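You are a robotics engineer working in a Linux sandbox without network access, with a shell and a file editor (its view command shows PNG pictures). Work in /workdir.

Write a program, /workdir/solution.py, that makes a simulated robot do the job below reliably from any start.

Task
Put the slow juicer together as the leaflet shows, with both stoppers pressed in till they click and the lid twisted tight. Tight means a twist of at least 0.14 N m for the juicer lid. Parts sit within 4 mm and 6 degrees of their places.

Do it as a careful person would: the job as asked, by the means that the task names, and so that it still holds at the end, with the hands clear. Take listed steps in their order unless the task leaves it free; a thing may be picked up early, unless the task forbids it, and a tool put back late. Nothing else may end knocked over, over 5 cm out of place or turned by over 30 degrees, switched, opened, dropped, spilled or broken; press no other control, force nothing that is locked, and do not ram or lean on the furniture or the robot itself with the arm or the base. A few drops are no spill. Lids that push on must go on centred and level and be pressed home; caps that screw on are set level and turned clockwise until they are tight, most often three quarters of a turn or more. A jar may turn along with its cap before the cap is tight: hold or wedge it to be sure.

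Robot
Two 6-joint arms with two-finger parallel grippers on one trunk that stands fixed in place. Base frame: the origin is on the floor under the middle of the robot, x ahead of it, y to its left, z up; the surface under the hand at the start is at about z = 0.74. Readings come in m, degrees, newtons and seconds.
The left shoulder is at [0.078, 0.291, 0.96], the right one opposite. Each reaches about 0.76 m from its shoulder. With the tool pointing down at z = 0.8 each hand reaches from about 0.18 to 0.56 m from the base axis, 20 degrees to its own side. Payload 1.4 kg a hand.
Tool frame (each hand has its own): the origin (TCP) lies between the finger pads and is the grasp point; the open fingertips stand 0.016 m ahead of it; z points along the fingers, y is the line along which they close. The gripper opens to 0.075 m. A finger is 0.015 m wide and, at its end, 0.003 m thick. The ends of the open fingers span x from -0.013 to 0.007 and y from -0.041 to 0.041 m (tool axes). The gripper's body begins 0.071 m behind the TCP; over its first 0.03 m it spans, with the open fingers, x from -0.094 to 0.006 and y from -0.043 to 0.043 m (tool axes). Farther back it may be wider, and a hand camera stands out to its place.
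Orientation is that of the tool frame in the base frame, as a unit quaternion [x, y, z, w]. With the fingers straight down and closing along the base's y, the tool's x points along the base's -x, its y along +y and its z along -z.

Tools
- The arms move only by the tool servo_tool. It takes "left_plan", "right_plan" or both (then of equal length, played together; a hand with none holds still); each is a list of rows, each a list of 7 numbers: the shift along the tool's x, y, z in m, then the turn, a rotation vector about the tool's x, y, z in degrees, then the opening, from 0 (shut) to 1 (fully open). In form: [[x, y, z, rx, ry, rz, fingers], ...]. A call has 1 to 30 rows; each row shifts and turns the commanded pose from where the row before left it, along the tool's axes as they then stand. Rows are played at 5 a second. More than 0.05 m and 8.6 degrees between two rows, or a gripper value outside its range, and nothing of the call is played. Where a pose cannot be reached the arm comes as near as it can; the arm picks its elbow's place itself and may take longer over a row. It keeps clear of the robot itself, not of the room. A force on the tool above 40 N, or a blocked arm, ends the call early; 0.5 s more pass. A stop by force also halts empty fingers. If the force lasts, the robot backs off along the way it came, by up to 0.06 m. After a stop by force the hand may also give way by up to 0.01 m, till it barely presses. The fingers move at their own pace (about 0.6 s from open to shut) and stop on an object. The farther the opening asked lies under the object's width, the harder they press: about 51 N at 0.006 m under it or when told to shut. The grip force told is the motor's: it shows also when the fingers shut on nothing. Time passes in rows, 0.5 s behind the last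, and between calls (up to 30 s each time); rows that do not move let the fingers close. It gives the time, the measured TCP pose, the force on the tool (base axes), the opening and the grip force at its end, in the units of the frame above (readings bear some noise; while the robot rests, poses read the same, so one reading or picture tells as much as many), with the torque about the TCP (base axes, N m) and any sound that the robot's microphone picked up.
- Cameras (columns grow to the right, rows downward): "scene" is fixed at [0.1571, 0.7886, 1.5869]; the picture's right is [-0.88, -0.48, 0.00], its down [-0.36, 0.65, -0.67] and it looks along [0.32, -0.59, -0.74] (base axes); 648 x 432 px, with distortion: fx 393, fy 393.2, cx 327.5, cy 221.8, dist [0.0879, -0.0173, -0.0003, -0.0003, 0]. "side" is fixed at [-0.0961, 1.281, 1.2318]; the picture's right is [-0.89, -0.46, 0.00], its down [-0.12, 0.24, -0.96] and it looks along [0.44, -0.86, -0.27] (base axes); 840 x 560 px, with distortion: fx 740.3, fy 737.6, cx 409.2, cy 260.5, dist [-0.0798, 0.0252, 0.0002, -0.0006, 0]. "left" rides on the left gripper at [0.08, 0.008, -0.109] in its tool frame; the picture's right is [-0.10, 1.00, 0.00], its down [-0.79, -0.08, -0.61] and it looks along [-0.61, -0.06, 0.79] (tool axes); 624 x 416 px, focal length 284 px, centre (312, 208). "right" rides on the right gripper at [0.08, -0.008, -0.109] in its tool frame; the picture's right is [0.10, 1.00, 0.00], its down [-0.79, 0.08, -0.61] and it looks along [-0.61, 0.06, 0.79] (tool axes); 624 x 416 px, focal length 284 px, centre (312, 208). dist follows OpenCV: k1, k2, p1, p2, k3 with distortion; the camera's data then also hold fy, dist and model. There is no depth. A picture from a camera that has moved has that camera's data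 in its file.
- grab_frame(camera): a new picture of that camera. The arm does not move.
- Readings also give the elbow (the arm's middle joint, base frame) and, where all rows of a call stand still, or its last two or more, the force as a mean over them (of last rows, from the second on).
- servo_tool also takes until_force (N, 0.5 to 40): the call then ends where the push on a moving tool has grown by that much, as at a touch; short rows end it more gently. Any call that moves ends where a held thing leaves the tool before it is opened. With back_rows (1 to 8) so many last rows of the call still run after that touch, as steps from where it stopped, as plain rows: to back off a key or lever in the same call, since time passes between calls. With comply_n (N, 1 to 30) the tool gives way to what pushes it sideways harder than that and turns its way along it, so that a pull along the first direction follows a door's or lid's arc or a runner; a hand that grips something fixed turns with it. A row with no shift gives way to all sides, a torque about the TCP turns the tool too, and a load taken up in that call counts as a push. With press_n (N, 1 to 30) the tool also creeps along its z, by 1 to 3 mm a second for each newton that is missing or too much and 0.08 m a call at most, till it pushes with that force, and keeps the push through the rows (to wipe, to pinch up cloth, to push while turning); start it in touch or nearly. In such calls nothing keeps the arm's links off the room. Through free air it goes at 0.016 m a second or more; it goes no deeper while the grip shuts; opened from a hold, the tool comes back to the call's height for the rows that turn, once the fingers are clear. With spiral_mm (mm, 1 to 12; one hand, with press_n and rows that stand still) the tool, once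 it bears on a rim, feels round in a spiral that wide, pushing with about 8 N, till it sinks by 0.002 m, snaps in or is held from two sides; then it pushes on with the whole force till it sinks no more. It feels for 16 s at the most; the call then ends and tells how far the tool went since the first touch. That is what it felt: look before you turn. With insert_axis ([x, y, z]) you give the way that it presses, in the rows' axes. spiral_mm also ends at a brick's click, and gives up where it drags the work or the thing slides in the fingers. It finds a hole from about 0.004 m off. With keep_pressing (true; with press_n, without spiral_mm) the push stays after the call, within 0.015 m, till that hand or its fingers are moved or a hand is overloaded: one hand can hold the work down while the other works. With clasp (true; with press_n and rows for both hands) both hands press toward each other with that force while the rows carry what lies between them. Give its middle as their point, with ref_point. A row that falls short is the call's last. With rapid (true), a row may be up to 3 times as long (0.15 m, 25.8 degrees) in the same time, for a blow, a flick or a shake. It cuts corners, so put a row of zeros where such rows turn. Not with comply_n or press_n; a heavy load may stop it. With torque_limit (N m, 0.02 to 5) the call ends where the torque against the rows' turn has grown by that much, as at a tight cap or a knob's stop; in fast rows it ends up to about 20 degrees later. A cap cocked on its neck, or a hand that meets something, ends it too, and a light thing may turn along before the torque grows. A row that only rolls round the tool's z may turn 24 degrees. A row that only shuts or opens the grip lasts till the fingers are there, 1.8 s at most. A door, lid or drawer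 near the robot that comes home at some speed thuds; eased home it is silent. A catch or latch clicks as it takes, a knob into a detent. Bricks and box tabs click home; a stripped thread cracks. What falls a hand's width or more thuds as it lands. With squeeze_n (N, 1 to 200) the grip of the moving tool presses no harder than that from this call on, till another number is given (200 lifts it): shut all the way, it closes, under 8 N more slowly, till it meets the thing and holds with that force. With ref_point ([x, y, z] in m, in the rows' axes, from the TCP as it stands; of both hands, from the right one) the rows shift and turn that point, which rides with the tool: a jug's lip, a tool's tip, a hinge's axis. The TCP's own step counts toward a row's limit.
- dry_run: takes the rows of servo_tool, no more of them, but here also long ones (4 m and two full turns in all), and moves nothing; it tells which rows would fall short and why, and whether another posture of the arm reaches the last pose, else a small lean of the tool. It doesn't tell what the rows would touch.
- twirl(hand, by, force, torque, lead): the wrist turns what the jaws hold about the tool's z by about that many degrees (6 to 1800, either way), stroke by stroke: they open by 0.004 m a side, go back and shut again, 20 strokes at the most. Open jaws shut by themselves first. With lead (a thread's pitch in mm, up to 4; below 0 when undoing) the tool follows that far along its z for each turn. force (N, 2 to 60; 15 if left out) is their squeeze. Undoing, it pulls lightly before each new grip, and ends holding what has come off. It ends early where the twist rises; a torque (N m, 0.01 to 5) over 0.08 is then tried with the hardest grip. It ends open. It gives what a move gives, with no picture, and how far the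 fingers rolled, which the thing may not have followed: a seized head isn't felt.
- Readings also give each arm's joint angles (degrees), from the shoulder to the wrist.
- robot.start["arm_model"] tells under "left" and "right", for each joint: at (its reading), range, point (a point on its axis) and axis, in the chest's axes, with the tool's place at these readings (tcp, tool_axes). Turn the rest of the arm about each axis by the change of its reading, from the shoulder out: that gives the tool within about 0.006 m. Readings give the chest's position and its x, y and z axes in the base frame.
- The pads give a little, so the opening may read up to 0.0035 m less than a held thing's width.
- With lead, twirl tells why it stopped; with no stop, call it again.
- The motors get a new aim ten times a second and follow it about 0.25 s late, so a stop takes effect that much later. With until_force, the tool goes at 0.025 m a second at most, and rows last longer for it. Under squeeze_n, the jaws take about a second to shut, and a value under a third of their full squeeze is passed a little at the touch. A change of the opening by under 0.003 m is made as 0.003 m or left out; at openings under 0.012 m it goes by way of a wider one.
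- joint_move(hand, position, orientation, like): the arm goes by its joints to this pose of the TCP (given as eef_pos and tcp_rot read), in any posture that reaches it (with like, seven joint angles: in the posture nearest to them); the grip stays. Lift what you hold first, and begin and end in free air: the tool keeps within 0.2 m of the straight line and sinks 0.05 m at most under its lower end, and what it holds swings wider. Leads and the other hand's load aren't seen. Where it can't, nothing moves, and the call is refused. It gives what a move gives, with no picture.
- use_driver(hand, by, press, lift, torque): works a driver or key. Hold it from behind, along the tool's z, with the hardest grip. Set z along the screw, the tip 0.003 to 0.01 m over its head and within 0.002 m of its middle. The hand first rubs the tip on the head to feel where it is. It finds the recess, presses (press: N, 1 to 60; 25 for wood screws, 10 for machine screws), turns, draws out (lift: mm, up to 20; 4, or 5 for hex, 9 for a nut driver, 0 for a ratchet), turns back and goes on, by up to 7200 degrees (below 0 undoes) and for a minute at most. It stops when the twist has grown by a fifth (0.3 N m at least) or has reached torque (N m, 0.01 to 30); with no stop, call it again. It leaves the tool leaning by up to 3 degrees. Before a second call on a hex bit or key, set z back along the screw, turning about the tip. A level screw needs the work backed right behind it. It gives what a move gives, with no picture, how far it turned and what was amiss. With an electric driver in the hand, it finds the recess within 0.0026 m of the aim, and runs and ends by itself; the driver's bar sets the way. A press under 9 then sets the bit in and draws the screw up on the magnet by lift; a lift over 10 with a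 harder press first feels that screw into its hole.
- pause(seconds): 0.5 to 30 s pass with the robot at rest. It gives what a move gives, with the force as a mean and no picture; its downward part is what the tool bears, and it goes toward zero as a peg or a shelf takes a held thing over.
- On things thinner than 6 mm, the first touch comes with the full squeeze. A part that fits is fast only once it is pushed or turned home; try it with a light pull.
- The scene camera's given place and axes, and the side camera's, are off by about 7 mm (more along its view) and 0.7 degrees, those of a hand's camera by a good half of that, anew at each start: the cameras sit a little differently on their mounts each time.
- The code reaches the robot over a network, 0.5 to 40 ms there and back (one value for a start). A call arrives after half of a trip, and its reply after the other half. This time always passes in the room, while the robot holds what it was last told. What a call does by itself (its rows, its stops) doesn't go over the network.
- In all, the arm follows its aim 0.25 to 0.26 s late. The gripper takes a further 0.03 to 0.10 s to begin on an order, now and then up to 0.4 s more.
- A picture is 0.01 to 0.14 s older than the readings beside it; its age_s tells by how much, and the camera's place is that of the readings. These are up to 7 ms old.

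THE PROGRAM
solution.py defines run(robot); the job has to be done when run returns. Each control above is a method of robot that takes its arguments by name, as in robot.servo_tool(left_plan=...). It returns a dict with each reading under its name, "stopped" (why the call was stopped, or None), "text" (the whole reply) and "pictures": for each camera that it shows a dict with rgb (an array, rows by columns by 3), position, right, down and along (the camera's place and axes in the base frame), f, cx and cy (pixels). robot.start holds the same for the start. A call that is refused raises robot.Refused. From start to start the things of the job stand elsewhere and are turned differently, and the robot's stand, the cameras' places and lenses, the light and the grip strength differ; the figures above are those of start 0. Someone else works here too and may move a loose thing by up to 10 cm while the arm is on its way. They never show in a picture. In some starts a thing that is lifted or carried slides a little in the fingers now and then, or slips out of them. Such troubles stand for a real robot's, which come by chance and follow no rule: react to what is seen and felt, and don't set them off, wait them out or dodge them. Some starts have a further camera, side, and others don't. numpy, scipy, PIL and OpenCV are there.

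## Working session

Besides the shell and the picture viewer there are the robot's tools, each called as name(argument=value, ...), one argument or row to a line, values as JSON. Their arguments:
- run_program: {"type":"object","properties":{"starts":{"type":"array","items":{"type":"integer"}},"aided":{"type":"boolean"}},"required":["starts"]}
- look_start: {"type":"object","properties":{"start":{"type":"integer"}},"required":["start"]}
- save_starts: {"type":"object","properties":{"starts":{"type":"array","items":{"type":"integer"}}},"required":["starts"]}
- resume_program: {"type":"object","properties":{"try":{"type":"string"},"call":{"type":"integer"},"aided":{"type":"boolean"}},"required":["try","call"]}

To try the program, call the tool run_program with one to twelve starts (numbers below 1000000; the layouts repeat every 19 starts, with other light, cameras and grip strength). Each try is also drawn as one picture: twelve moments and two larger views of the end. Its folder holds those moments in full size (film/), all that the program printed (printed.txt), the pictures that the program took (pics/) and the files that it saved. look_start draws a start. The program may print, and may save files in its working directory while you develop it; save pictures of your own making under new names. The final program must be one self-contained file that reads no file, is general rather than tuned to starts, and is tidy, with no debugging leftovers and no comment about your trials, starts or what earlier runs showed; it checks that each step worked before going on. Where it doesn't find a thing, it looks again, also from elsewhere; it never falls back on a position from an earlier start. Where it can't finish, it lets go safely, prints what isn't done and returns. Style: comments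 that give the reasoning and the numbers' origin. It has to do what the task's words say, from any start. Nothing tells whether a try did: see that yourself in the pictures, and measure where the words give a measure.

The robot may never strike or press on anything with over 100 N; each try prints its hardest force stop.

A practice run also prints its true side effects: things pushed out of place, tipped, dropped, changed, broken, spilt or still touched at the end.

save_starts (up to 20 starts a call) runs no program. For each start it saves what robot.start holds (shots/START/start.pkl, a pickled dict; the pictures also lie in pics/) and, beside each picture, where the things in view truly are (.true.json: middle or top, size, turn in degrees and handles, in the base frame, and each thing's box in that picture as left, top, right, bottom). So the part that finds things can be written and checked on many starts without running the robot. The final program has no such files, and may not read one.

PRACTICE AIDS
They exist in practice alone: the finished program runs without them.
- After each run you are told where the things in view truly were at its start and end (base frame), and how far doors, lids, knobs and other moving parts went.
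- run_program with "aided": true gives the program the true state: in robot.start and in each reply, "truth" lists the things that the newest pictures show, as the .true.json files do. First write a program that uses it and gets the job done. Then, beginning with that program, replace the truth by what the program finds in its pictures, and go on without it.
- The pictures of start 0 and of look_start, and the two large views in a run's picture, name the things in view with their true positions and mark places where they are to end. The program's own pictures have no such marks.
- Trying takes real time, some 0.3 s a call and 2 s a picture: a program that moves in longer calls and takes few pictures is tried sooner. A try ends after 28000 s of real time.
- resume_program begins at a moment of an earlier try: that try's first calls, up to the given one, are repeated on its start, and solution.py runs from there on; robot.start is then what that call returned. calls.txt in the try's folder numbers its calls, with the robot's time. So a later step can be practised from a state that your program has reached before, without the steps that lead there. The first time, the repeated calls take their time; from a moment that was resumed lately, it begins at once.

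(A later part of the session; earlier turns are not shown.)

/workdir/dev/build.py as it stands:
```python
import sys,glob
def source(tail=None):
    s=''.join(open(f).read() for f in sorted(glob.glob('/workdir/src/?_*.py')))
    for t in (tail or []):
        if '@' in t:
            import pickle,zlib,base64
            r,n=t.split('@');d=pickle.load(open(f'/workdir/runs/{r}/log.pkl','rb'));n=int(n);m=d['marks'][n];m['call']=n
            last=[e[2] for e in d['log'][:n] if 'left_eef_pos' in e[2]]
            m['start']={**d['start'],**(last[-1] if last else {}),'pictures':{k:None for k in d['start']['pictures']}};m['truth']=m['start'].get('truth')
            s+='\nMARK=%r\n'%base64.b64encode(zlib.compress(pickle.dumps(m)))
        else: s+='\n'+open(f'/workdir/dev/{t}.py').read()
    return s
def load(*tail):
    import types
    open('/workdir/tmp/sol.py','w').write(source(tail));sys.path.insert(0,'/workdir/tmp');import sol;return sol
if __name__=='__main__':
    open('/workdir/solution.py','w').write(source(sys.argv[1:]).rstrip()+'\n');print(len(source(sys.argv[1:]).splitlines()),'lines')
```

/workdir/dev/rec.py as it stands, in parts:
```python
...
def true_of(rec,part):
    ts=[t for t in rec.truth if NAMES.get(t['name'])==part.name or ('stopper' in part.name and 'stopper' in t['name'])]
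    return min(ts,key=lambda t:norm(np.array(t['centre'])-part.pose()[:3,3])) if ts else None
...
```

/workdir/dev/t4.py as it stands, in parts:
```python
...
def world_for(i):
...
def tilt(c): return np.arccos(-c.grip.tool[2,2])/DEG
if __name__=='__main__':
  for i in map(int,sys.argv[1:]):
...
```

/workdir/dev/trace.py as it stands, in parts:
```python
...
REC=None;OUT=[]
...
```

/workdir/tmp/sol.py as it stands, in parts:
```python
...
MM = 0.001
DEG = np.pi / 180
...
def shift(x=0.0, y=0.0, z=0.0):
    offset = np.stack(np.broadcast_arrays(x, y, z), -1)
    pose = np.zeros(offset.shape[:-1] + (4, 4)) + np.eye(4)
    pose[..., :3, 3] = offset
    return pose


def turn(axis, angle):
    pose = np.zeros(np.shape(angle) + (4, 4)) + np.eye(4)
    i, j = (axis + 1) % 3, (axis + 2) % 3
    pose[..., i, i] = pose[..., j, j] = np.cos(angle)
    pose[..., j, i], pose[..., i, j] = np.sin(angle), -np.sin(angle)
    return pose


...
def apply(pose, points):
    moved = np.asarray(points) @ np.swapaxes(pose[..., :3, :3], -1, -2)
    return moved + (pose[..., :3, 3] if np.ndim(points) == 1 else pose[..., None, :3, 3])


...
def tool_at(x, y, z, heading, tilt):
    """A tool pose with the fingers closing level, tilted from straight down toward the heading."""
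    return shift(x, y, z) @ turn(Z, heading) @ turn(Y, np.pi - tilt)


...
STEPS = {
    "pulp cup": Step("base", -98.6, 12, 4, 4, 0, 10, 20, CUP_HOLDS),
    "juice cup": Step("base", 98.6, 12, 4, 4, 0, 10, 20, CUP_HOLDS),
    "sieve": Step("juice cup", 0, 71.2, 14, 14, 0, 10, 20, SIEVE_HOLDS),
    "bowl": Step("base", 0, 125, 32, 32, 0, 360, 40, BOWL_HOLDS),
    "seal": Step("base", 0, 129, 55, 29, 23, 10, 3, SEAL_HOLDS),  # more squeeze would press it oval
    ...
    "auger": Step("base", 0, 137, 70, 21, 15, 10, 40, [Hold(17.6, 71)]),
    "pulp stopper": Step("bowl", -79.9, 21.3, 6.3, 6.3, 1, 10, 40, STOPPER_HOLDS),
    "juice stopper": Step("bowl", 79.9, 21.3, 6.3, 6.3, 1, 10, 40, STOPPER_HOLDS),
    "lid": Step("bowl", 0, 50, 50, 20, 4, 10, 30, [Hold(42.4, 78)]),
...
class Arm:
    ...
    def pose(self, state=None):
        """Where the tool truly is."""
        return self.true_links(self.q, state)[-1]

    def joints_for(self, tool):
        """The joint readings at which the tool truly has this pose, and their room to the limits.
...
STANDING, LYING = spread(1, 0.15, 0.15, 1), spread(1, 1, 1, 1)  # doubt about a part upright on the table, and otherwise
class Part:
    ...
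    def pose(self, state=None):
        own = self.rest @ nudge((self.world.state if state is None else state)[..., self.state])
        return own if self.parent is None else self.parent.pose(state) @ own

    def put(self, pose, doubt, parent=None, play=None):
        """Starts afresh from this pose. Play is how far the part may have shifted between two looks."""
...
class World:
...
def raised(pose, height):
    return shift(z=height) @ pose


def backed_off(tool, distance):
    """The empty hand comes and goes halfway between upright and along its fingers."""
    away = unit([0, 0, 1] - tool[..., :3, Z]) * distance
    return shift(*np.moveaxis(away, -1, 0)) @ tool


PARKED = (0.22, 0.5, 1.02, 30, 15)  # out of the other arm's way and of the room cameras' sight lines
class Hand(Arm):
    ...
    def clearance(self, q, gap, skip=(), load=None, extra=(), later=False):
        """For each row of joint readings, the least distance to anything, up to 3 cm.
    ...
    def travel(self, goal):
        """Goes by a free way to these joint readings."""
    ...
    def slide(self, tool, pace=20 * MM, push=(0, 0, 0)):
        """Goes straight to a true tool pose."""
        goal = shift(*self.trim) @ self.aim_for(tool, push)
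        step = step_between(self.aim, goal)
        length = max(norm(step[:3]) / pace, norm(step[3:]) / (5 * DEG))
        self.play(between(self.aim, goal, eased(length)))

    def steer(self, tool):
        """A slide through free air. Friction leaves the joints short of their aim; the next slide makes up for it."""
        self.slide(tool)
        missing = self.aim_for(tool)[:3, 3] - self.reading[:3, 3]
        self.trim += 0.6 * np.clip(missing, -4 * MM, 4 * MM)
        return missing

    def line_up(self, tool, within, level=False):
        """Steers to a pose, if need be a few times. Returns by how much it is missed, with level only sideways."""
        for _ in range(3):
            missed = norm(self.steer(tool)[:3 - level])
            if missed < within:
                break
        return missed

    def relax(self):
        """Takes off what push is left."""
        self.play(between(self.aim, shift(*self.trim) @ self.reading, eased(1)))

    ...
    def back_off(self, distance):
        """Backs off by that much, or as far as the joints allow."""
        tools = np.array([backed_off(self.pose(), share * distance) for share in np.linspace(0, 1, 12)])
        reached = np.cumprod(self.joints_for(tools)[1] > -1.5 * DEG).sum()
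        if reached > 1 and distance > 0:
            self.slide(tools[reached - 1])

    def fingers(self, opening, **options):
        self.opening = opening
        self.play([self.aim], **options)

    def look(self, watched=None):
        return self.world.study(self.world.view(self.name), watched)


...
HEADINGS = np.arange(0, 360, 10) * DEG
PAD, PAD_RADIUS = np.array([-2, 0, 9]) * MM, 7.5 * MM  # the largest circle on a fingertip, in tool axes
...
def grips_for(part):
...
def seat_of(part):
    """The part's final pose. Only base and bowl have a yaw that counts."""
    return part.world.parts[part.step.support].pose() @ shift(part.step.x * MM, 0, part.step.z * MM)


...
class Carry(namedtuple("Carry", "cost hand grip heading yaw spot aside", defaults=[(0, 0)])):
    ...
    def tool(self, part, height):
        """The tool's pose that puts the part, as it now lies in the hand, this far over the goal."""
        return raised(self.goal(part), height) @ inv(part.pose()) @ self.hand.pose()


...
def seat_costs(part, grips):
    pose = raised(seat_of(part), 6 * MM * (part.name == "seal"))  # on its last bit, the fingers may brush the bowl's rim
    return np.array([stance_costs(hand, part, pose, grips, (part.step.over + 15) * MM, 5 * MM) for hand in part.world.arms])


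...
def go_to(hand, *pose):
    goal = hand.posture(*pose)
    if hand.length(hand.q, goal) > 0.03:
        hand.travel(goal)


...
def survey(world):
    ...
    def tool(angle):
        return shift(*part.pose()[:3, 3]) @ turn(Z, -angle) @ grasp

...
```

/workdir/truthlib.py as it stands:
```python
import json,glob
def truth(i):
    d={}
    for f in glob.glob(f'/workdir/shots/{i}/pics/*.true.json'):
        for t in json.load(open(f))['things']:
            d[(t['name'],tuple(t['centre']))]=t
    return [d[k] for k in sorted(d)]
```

run_program(
  starts=[53,39,34],
  aided=true,
)

```text
start 53: the program ran to its end; ended at 112 s after 70 calls; force stops 0; side effects: none; picture: runs/029_start53/film.png
truly, at the start (base frame, m): juicer base middle [0.621, 0.042, 0.818], turned 1.0 degrees; juice cup middle [0.577, -0.338, 0.783], turned -75.0 degrees; pulp cup middle [0.326, -0.199, 0.783], turned -99.0 degrees; cup sieve middle [0.327, -0.054, 0.752], turned 159.0 degrees; juicer bowl middle [0.712, 0.285, 0.769], turned 178.0 degrees; shaft seal middle [0.419, -0.272, 0.744], turned -45.0 degrees; wiper cage middle [0.418, 0.274, 0.773], turned 5.0 degrees; juicing screen middle [0.49, 0.454, 0.779], turned -140.0 degrees; auger middle [0.365, 0.075, 0.784], turned 49.0 degrees; hopper middle [0.477, -0.485, 0.762], turned 124.0 degrees; pusher middle [0.492, -0.369, 0.788], turned 129.0 degrees; spout stopper middle [0.376, -0.394, 0.75], turned 72.0 degrees; spout stopper middle [0.353, -0.345, 0.75], turned 106.0 degrees; juicer lid middle [0.478, -0.131, 0.792], turned 97.0 degrees
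truly, at the end (base frame, m): juicer base middle [0.619, 0.051, 0.818], turned -4.0 degrees; juice cup middle [0.577, -0.338, 0.783], turned -75.0 degrees; pulp cup middle [0.326, -0.199, 0.783], turned -99.0 degrees; cup sieve middle [0.327, -0.054, 0.752], turned 159.0 degrees; juicer bowl middle [0.712, 0.285, 0.769], turned 178.0 degrees; shaft seal middle [0.419, -0.272, 0.744], turned -45.0 degrees; wiper cage middle [0.418, 0.274, 0.773], turned 5.0 degrees; juicing screen middle [0.49, 0.454, 0.779], turned -140.0 degrees; auger middle [0.365, 0.075, 0.784], turned 49.0 degrees; hopper middle [0.477, -0.485, 0.762], turned 124.0 degrees; pusher middle [0.492, -0.369, 0.788], turned 129.0 degrees; spout stopper middle [0.376, -0.394, 0.75], turned 72.0 degrees; spout stopper middle [0.353, -0.345, 0.75], turned 106.0 degrees; juicer lid middle [0.478, -0.131, 0.792], turned 97.0 degrees; juicer leaflet middle [0.743, -0.287, 0.873], turned -88.0 degrees
right 29.999999999999996 0.14641613426050706
gap 5.2
10 [-2.4  3.8 -0.4] [-3. -6.  5.] gap5.2 [0. 0. 0.] 1.0 0
20 [-3.3  5.5 -0.5] [ 0. -6.  6.] gap5.2 [0. 0. 0.] 1.0 0
30 [-4.1  7.1 -0.5] [ -2. -11.   7.] gap5.2 [0. 0. 0.] 1.0 0
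40 [-4.8  8.7 -0.6] [ -2. -13.   9.] gap5.2 [0. 0. 0.] 1.0 0
50 [-5.5 10.3 -0.6] [ -0. -13.  11.] gap5.4 [0. 0. 0.] 1.0 0
60 [-5.9 12.2 -0.8] [  1. -15.  12.] gap5.4 [0. 0. 0.] 1.0 0
70 [-6.5 13.8 -0.7] [ -2. -19.  11.] gap5.4 [0. 0. 0.] 1.0 0
80 [-6.8 19.1 -0.2] [  3. -15.  10.] gap5.2 [0. 2. 0.] -1.0 0
90 [-6.8 26.7 -0.1] [  2. -17.  10.] gap5.2 [-1.  6.  0.] -2.0 0
100 [-6.5 36.5  0.5] [  2. -18.  10.] gap5.0 [-2.  9.  0.] -4.0 0

OFF pulp cup[-176.2 -269.8  -12. ] t0 y0; juice cup[-113.4 -391.   -12. ] t0 y0; sieve[-382.6 -125.1  -84. ] t0 y0; bowl[  76.5  239.9 -125. ] t0 y-178; seal[-177.  -336.2 -129. ] t0 y0; cage[-216.1  208.4 -129. ] t0 y9; screen[-156.8  393.  -129. ] t0 y0; auger[-255.1    6.2 -137. ] t0 y0; lid[-128.  -191.4 -175.3] t0 y0; hopper[-104.3 -544.6 -265. ] t0 y0; pusher[ -97.4 -427.8 -231. ] t0 y0; stopper[-131.5 -460.9 -146. ] t0 y0; stopper[-157.8 -413.6 -146. ] t0 y0 | calls 70 real 117 cpu 32

start 39: the program ran to its end; ended at 111 s after 71 calls; force stops 0; side effects: none; picture: runs/029_start39/film.png
truly, at the start (base frame, m): juicer base middle [0.55, 0.101, 0.818], turned 5.0 degrees; juice cup middle [0.422, -0.285, 0.783], turned -109.0 degrees; pulp cup middle [0.383, 0.234, 0.783], turned 15.0 degrees; cup sieve middle [0.35, 0.155, 0.752], turned -90.0 degrees; juicer bowl middle [0.602, 0.351, 0.769], turned -140.0 degrees; shaft seal middle [0.329, -0.094, 0.744], turned -48.0 degrees; wiper cage middle [0.407, 0.432, 0.773], turned -82.0 degrees; juicing screen middle [0.414, 0.619, 0.779], turned 107.0 degrees; auger middle [0.42, -0.039, 0.784], turned -65.0 degrees; hopper middle [0.631, -0.296, 0.762], turned 136.0 degrees; pusher middle [0.418, -0.127, 0.788], turned -78.0 degrees; spout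 stopper middle [0.351, 0.094, 0.75], turned -50.0 degrees; spout stopper middle [0.336, -0.148, 0.75], turned 129.0 degrees; juicer lid middle [0.622, -0.065, 0.792], turned -91.0 degrees
truly, at the end (base frame, m): juicer base middle [0.549, 0.082, 0.818], turned 13.0 degrees; juice cup middle [0.422, -0.285, 0.783], turned -109.0 degrees; pulp cup middle [0.383, 0.234, 0.783], turned 15.0 degrees; cup sieve middle [0.35, 0.155, 0.752], turned -90.0 degrees; juicer bowl middle [0.602, 0.351, 0.769], turned -140.0 degrees; shaft seal middle [0.329, -0.094, 0.744], turned -48.0 degrees; wiper cage middle [0.407, 0.432, 0.773], turned -82.0 degrees; juicing screen middle [0.414, 0.619, 0.779], turned 107.0 degrees; auger middle [0.42, -0.039, 0.784], turned -65.0 degrees; hopper middle [0.631, -0.296, 0.762], turned 136.0 degrees; pusher middle [0.418, -0.127, 0.788], turned -78.0 degrees; spout stopper middle [0.351, 0.094, 0.75], turned -50.0 degrees; spout stopper middle [0.336, -0.148, 0.75], turned 129.0 degrees; juicer lid middle [0.622, -0.065, 0.792], turned -91.0 degrees
left 35.0 0.16133863515319652
gap 4.6
10 [-1.4 -7.1 -0.2] [-11.   7.  12.] gap4.6 [ 0. -2.  0.] 6.0 0
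20 [ -1.9 -12.6   0.4] [-12.   8.  12.] gap4.6 [ 0. -5.  0.] 7.0 0
30 [ -2.6 -19.2   0.1] [-13.  10.  13.] gap4.6 [ 0. -8.  0.] 8.0 0
40 [ -3.  -22.7   0.4] [-10.   8.  13.] gap4.8 [  0. -10.   0.] 9.0 0
50 [ -3.  -25.5   0. ] [-11.  12.  12.] gap4.8 [  0. -10.   0.] 9.0 0
60 [ -3.2 -27.6   0.2] [-5. 12. 11.] gap4.8 [  0. -11.   0.] 9.0 0
70 [ -3.7 -29.9   0.4] [-1. 13.  8.] gap5.0 [  0. -11.   0.] 9.0 0
80 [ -3.9 -34.2   0.6] [ 0. 14.  6.] gap5.0 [ -1. -13.   0.] 10.0 0
90 [ -4.9 -40.7   0.9] [ 1. 14.  7.] gap5.3 [ -1. -16.   0.] 12.0 0
100 [ -5.6 -46.1   0.9] [ 0. 17.  9.] gap5.3 [ -1. -19.   0.] 13.0 0

OFF pulp cup[-29.  185.4 -12. ] t0 y0; juice cup[-304.9 -329.   -12. ] t0 y0; sieve[-276.1  115.9  -84. ] t0 y0; bowl[ 112.2  250.2 -125. ] t0 y-153; seal[-254. -122. -129.] t0 y0; cage[ -59.6  373.  -129. ] t0 y85; screen[ -10.7  553.6 -129. ] t0 y0; auger[-152.9  -88.9 -137. ] t0 y0; lid[  38.1 -159.7 -175.3] t0 y0; hopper[  -5.1 -386.8 -265. ] t0 y0; pusher[-174.7 -174.2 -231. ] t0 y0; stopper[-110.3   56.2 -146. ] t0 y0; stopper[-179.4 -176.2 -146. ] t0 y0 | calls 71 real 130 cpu 33

start 34: the program ran to its end; ended at 123 s after 76 calls; force stops 0; side effects: none; picture: runs/029_start34/film.png
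truly, at the start (base frame, m): juicer base middle [0.621, 0.042, 0.818], turned 1.0 degrees; juice cup middle [0.577, -0.338, 0.783], turned -75.0 degrees; pulp cup middle [0.326, -0.199, 0.783], turned -99.0 degrees; cup sieve middle [0.327, -0.054, 0.752], turned 159.0 degrees; juicer bowl middle [0.712, 0.285, 0.769], turned 178.0 degrees; shaft seal middle [0.419, -0.272, 0.744], turned -45.0 degrees; wiper cage middle [0.418, 0.274, 0.773], turned 5.0 degrees; juicing screen middle [0.49, 0.454, 0.779], turned -140.0 degrees; auger middle [0.365, 0.075, 0.784], turned 49.0 degrees; hopper middle [0.477, -0.485, 0.762], turned 124.0 degrees; pusher middle [0.492, -0.369, 0.788], turned 129.0 degrees; spout stopper middle [0.376, -0.394, 0.75], turned 72.0 degrees; spout stopper middle [0.353, -0.345, 0.75], turned 106.0 degrees; juicer lid middle [0.478, -0.131, 0.792], turned 97.0 degrees
truly, at the end (base frame, m): juicer base middle [0.62, 0.05, 0.818], turned -4.0 degrees; juice cup middle [0.577, -0.338, 0.783], turned -75.0 degrees; pulp cup middle [0.326, -0.199, 0.783], turned -99.0 degrees; cup sieve middle [0.327, -0.054, 0.752], turned 159.0 degrees; juicer bowl middle [0.712, 0.285, 0.769], turned 178.0 degrees; shaft seal middle [0.419, -0.272, 0.744], turned -45.0 degrees; wiper cage middle [0.418, 0.274, 0.773], turned 5.0 degrees; juicing screen middle [0.49, 0.454, 0.779], turned -140.0 degrees; auger middle [0.365, 0.075, 0.784], turned 49.0 degrees; hopper middle [0.477, -0.485, 0.762], turned 124.0 degrees; pusher middle [0.492, -0.369, 0.788], turned 129.0 degrees; spout stopper middle [0.376, -0.394, 0.75], turned 72.0 degrees; spout stopper middle [0.353, -0.345, 0.75], turned 106.0 degrees; juicer lid middle [0.478, -0.131, 0.792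], turned 97.0 degrees; juicer leaflet middle [0.743, -0.287, 0.873], turned -88.0 degrees
right 29.999999999999996 0.1467307510494609
gap 5.2
10 [-2.   3.3 -0.4] [-1. -5.  6.] gap5.2 [0. 0. 0.] 1.0 0
20 [-3.   4.9 -0.7] [ 1. -6. 11.] gap5.2 [0. 0. 0.] 1.0 0
30 [-3.6  6.4 -0.9] [ -3. -12.  12.] gap5.2 [0. 0. 0.] 1.0 0
40 [-4.4  8.2 -0.9] [ -2. -13.  11.] gap5.6 [0. 0. 0.] 1.0 0
50 [-5.   9.5 -0.7] [ -1. -14.  11.] gap5.6 [0. 0. 0.] 1.0 0
60 [-5.8 11.  -1. ] [ -2. -18.  13.] gap5.6 [0. 0. 0.] 1.0 0
70 [-6.4 12.7 -1.1] [  1. -18.  13.] gap5.6 [0. 0. 0.] 1.0 0
80 [-6.6 15.2 -0.9] [  2. -19.  13.] gap5.6 [0. 1. 0.] 0.0 0
90 [-6.1 24.6  0.3] [  8. -11.  12.] gap5.2 [-1.  4.  0.] -2.0 0
100 [-6.1 34.4  0.8] [  5. -15.  10.] gap5.2 [-1.  8.  0.] -4.0 0

OFF pulp cup[-177.3 -268.9  -12. ] t0 y0; juice cup[-114.4 -390.1  -12. ] t0 y0; sieve[-383.6 -124.2  -84. ] t0 y0; bowl[  75.4  240.8 -125. ] t0 y-178; seal[-178.  -335.2 -129. ] t0 y0; cage[-217.1  209.4 -129. ] t0 y9; screen[-157.9  393.9 -129. ] t0 y0; auger[-256.1    7.2 -137. ] t0 y0; lid[-129.  -190.5 -175.3] t0 y0; hopper[-105.3 -543.7 -265. ] t0 y0; pusher[ -98.5 -426.9 -231. ] t0 y0; stopper[-132.5 -459.9 -146. ] t0 y0; stopper[-158.9 -412.7 -146. ] t0 y0 | calls 76 real 143 cpu 39
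```

```bash
cd /workdir/dev; cat > t23.py <<'E'
from t4 import *
CRIT=['pulp cup','juice cup','sieve','seal','pulp stopper','juice stopper']
def costs(W):
    out=[]
    for n in STEPS:
        p=W.parts[n]
        if n in CRIT:
            g=grips_for(p);c=seat_costs(p,g)+np.array([[x.cost] for x in g]);a,k,h=np.unravel_index(c.argmin(),c.shape)
            out.append('%5.1f/%-3d%s%-3.0f'%(c.min(),np.isfinite(c).sum(),'lr'[a],np.arccos(-g[k].tool[2,2])/DEG))
        p.put(seat_of(p),STANDING)
    return ' '.join(out)
if __name__=='__main__':
  print(CRIT)
  for a in sys.argv[1:]:
    i,dx,dy,dw=(list(map(int,a.split(',')))+[0,0,0])[:4];W=world_for(i);W.base.put(shift(dx*MM,dy*MM)@W.base.pose()@turn(Z,dw*DEG),STANDING);print('%-16s'%a,costs(W),flush=True)
E
(OMP_NUM_THREADS=1 timeout 500 python3 t23.py 15,-38,25,-16 15,-32,32,-20 15,-32,32,-26 15,-24,38,-22 15,-24,38,-27 15,-10,44,-25 15,0,45,-27 15,-38,-25,16 15,-32,-32,20 15,-24,-38,24 15,0,-45,27 > ../tmp/o1 2>&1 & sleep 2; OMP_NUM_THREADS=1 timeout 500 python3 t23.py 1 1,-30,0,0 1,-20,-20,12 1,0,-30,17 1,-25,-30,17 10 10,-30,0,0 10,0,-30,17 3 6 9 13 16 > ../tmp/o2 2>&1; wait; cat ../tmp/o1 ../tmp/o2)
```

```text
['pulp cup', 'juice cup', 'sieve', 'seal', 'pulp stopper', 'juice stopper']
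15,-38,25,-16      1.0/748l25    inf/0  l30    inf/0  l30    5.2/6  l35    0.8/638l25    3.3/6  r80 
15,-32,32,-20      1.0/693l25    7.9/1  r75    7.7/2  r80    5.3/6  l35    0.8/589l25    3.1/7  r80 
15,-32,32,-26      1.0/660l25    5.2/7  r75    6.1/4  r75    5.3/5  l35    0.8/594l25    2.5/15 r70 
15,-24,38,-22      1.0/653l25   10.5/1  r75    inf/0  l30    5.7/5  l35    0.8/589l25    3.1/6  r80 
15,-24,38,-27      1.0/626l25    5.3/5  r75    6.2/4  r75    5.7/4  l35    0.8/547l25    2.6/12 r75 
15,-10,44,-25      1.0/617l25    inf/0  l30    inf/0  l30    inf/0  l30    0.8/533l25    3.4/5  r80 
15,0,45,-27        1.0/588l25    inf/0  l30    inf/0  l30    inf/0  l30    0.8/503l30    3.7/4  r85 
15,-38,-25,16      1.0/789r25    5.4/5  l75    6.4/6  l75    inf/0  l30    0.8/598r30    2.7/13 l70 
15,-32,-32,20      1.0/737r25    5.1/8  l70    6.0/9  l85    inf/0  l30    0.8/574r30    2.5/16 l70 
15,-24,-38,24      1.0/663r25    4.9/11 l70    5.4/11 l80    inf/0  l30    0.8/541r30    2.4/17 l70 
15,0,-45,27        1.0/606r25    5.3/5  l75    6.2/7  l75    inf/0  l30    0.9/464r35    2.6/12 l70 
['pulp cup', 'juice cup', 'sieve', 'seal', 'pulp stopper', 'juice stopper']
1                  1.0/900l30    4.8/2  l35    2.4/5  l35    1.8/45 l30    0.8/716l25    6.3/2  l85 
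1,-30,0,0          1.0/980l30    3.5/20 l30    0.9/21 l35    1.8/82 l25    0.8/795l25    2.5/15 l35 
1,-20,-20,12       1.0/1072r25    3.9/26 l30    1.0/26 l35    1.8/54 l30    0.8/734r30    2.0/26 l55 
1,0,-30,17         1.0/1026r25    3.6/20 l65    2.8/22 l35    1.9/28 l30    0.8/671r30    1.9/28 l60 
1,-25,-30,17       1.0/1100r25    3.0/41 l55    1.0/35 l35    1.8/54 l30    0.8/737r25    1.8/38 l50 
10                 1.0/782l25    4.0/14 l30    1.0/13 l35    1.8/77 l25    0.8/738l25    2.6/2  l35 
10,-30,0,0         1.0/792l25    1.2/41 l25    0.9/32 l30    1.8/123l25    0.8/788l25    1.1/14 l30 
10,0,-30,17        1.0/871r30    3.8/28 l30    0.9/26 l35    1.8/66 l30    0.8/653l25    2.1/26 l60 
3                  1.1/239r35    1.3/149l40    1.0/126l35    6.7/3  l35    1.0/289r40    0.9/175l35 
6                  1.2/237l35    1.1/205r35    0.9/193r35    5.8/4  l35    0.9/236l30    1.0/239r40 
9                  1.1/262l35    1.2/234r35    0.9/189r35    6.9/3  r35    0.9/258l35    0.9/258r35 
13                 1.1/262l35    1.2/235r35    0.9/205r35    6.9/3  r35    0.9/258l35    0.9/243r35 
16                 2.1/102r65    1.1/508l35    0.9/375l25    1.8/44 l30    1.7/106l50    0.9/315l30 
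```

```bash
cd /workdir; cat > dev/exp12.py <<'E'
# can the base be drawn by pinching a ring of its tray
def _run(robot):
    W=World(robot);survey(W);b=W.base;B=b.pose()
    side=min((-1,1),key=lambda s:apply(B,(s*.0986,0,0))[0]);ring=B@shift(side*.0986)
    T,H,O=(g.ravel() for g in np.meshgrid(np.arange(0,46,5)*DEG,HEADINGS,[-.0294,.0294]))
    tools=ring@turn(Z,H)@tool_at(0,O,.0115+PAD_RADIUS*(np.cos(T)+np.sin(T)),0,T)@shift(*-PAD)
    way=np.array([-1,0,0]);best=(9,)
    for hand in W.arms:
        q,room=hand.joints_for(tools);room=np.minimum(room,hand.joints_for(shift(*way*.08)@tools)[1]);i=np.flatnonzero(room>8*DEG)
        if not len(i): continue
        c=np.minimum(hand.clearance(hand.joints_for(raised(tools[i],.01))[0],.02,later=True),hand.clearance(hand.joints_for(shift(*way*.07)@raised(tools[i],.01))[0],.02,later=True,skip=[b]))
        c=np.minimum(c,hand.clearance(hand.joints_for(backed_off(tools[i],.05))[0],.02,later=True))
        cost=((T[i]-20*DEG)/(40*DEG))**2+30*(apply(tools[i],PAD)[:,0]-ring[0,3]+.03)+9*(c<.004)+.1*np.sum((q[i,4:]-[np.pi/2,0])**2,1)
        k=cost.argmin()
        if cost[k]<best[0]: best=(cost[k],hand,inv(B)@tools[i[k]],T[i[k]]/DEG)
    _,hand,grip,tilt=best;print(hand.name,tilt,best[0],apply(grip,PAD)*1000)
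    go_to(hand.other,*PARKED);hand.opening=.02;hand.travel(hand.joints_for(backed_off(b.pose()@grip,.05))[0])
    for d in(24,9):
        hand.look(b);hand.steer(backed_off(b.pose()@grip,d*MM))
    hand.look(b);hand.line_up(b.pose()@grip,1*MM);hand.slide(b.pose()@grip,push=(0,0,-3));hand.fingers(0,squeeze_n=60);print('gap',hand.gap*1000)
    t0=true_of(REC,b);G=hand.pose();f=8
    for k in range(16):
        s=(hand.pose()-G)[:3,3]@way
        hand.slide(shift(*way*(s+.008))@G,pace=6*MM,push=f*way-[0,0,1]);robot.grab_frame(camera=hand.name);t=true_of(REC,b);s1=(hand.pose()-G)[:3,3]@way
        print(f,(hand.pose()-G)[:3,3]*1000,hand.force.round(0),'gap%.1f'%(hand.gap*1000),(np.array(t['centre'])-t0['centre'])[:2]*1000,t['yaw'],t['tilt'])
        f+=3*(s1-s<.005)
        if s1>.072: break
    hand.relax();hand.fingers(.02);hand.back_off(.05)
def brief(): return ''
verdict=brief
E
python3 dev/build.py aid rec trace exp12
```

```text
1994 lines
```

run_program(
  starts=[53],
  aided=true,
)

```text
start 53: the program ran to its end; ended at 116 s after 74 calls; force stops 0; side effects: none; picture: runs/030_start53/film.png
truly, at the start (base frame, m): juicer base middle [0.621, 0.042, 0.818], turned 1.0 degrees; juice cup middle [0.577, -0.338, 0.783], turned -75.0 degrees; pulp cup middle [0.326, -0.199, 0.783], turned -99.0 degrees; cup sieve middle [0.327, -0.054, 0.752], turned 159.0 degrees; juicer bowl middle [0.712, 0.285, 0.769], turned 178.0 degrees; shaft seal middle [0.419, -0.272, 0.744], turned -45.0 degrees; wiper cage middle [0.418, 0.274, 0.773], turned 5.0 degrees; juicing screen middle [0.49, 0.454, 0.779], turned -140.0 degrees; auger middle [0.365, 0.075, 0.784], turned 49.0 degrees; hopper middle [0.477, -0.485, 0.762], turned 124.0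 degrees; pusher middle [0.492, -0.369, 0.788], turned 129.0 degrees; spout stopper middle [0.376, -0.394, 0.75], turned 72.0 degrees; spout stopper middle [0.353, -0.345, 0.75], turned 106.0 degrees; juicer lid middle [0.478, -0.131, 0.792], turned 97.0 degrees
truly, at the end (base frame, m): juicer base middle [0.556, 0.04, 0.818], turned 1.0 degrees; juice cup middle [0.577, -0.338, 0.783], turned -75.0 degrees; pulp cup middle [0.326, -0.199, 0.783], turned -99.0 degrees; cup sieve middle [0.327, -0.054, 0.752], turned 159.0 degrees; juicer bowl middle [0.712, 0.285, 0.769], turned 178.0 degrees; shaft seal middle [0.419, -0.272, 0.744], turned -45.0 degrees; wiper cage middle [0.418, 0.274, 0.773], turned 5.0 degrees; juicing screen middle [0.49, 0.454, 0.779], turned -140.0 degrees; auger middle [0.365, 0.075, 0.784], turned 49.0 degrees; hopper middle [0.477, -0.485, 0.762], turned 124.0 degrees; pusher middle [0.492, -0.369, 0.788], turned 129.0 degrees; spout stopper middle [0.376, -0.394, 0.75], turned 72.0 degrees; spout stopper middle [0.353, -0.345, 0.75], turned 106.0 degrees; juicer lid middle [0.478, -0.131, 0.792], turned 97.0 degrees
right 20.0 0.08271614486807746 [-127.6    5.1   21.1]
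gap 5.2
8 [-4.9  0.5 -0.5] [ 6. -2.  2.] gap5.2 [0. 0.] 1.0 0
11 [-6.2  1.  -0.4] [12.  0.  3.] gap5.2 [0. 0.] 1.0 0
14 [-7.   1.3 -0.7] [12.  0.  3.] gap5.2 [0. 0.] 1.0 0
17 [-8.2  1.7 -0.8] [16. -1.  4.] gap5.2 [0. 0.] 1.0 0
20 [-10.5   1.6  -0.7] [17. -0.  4.] gap5.2 [-2.  0.] 0.0 0
23 [-18.7   2.2  -1.1] [16.  1.  6.] gap4.9 [-10.   0.] 0.0 0
23 [-23.3   2.5  -0.3] [19.  2.  3.] gap4.9 [-14.   0.] 0.0 0
26 [-34.8   1.7  -1. ] [17.  0.  6.] gap4.9 [-25.  -1.] 0.0 0
26 [-44.7   1.6  -0.8] [18. -1.  5.] gap4.9 [-35.  -1.] 0.0 0
26 [-55.    0.7  -1.1] [17. -1.  6.] gap4.7 [-45.  -2.] 0.0 0
26 [-65.8  -0.4  -1.5] [18. -1.  5.] gap4.7 [-55.  -2.] 1.0 0
26 [-76.3  -0.8  -1.6] [16. -1.  6.] gap4.7 [-65.  -2.] 1.0 0

 | calls 74 real 112 cpu 35
```

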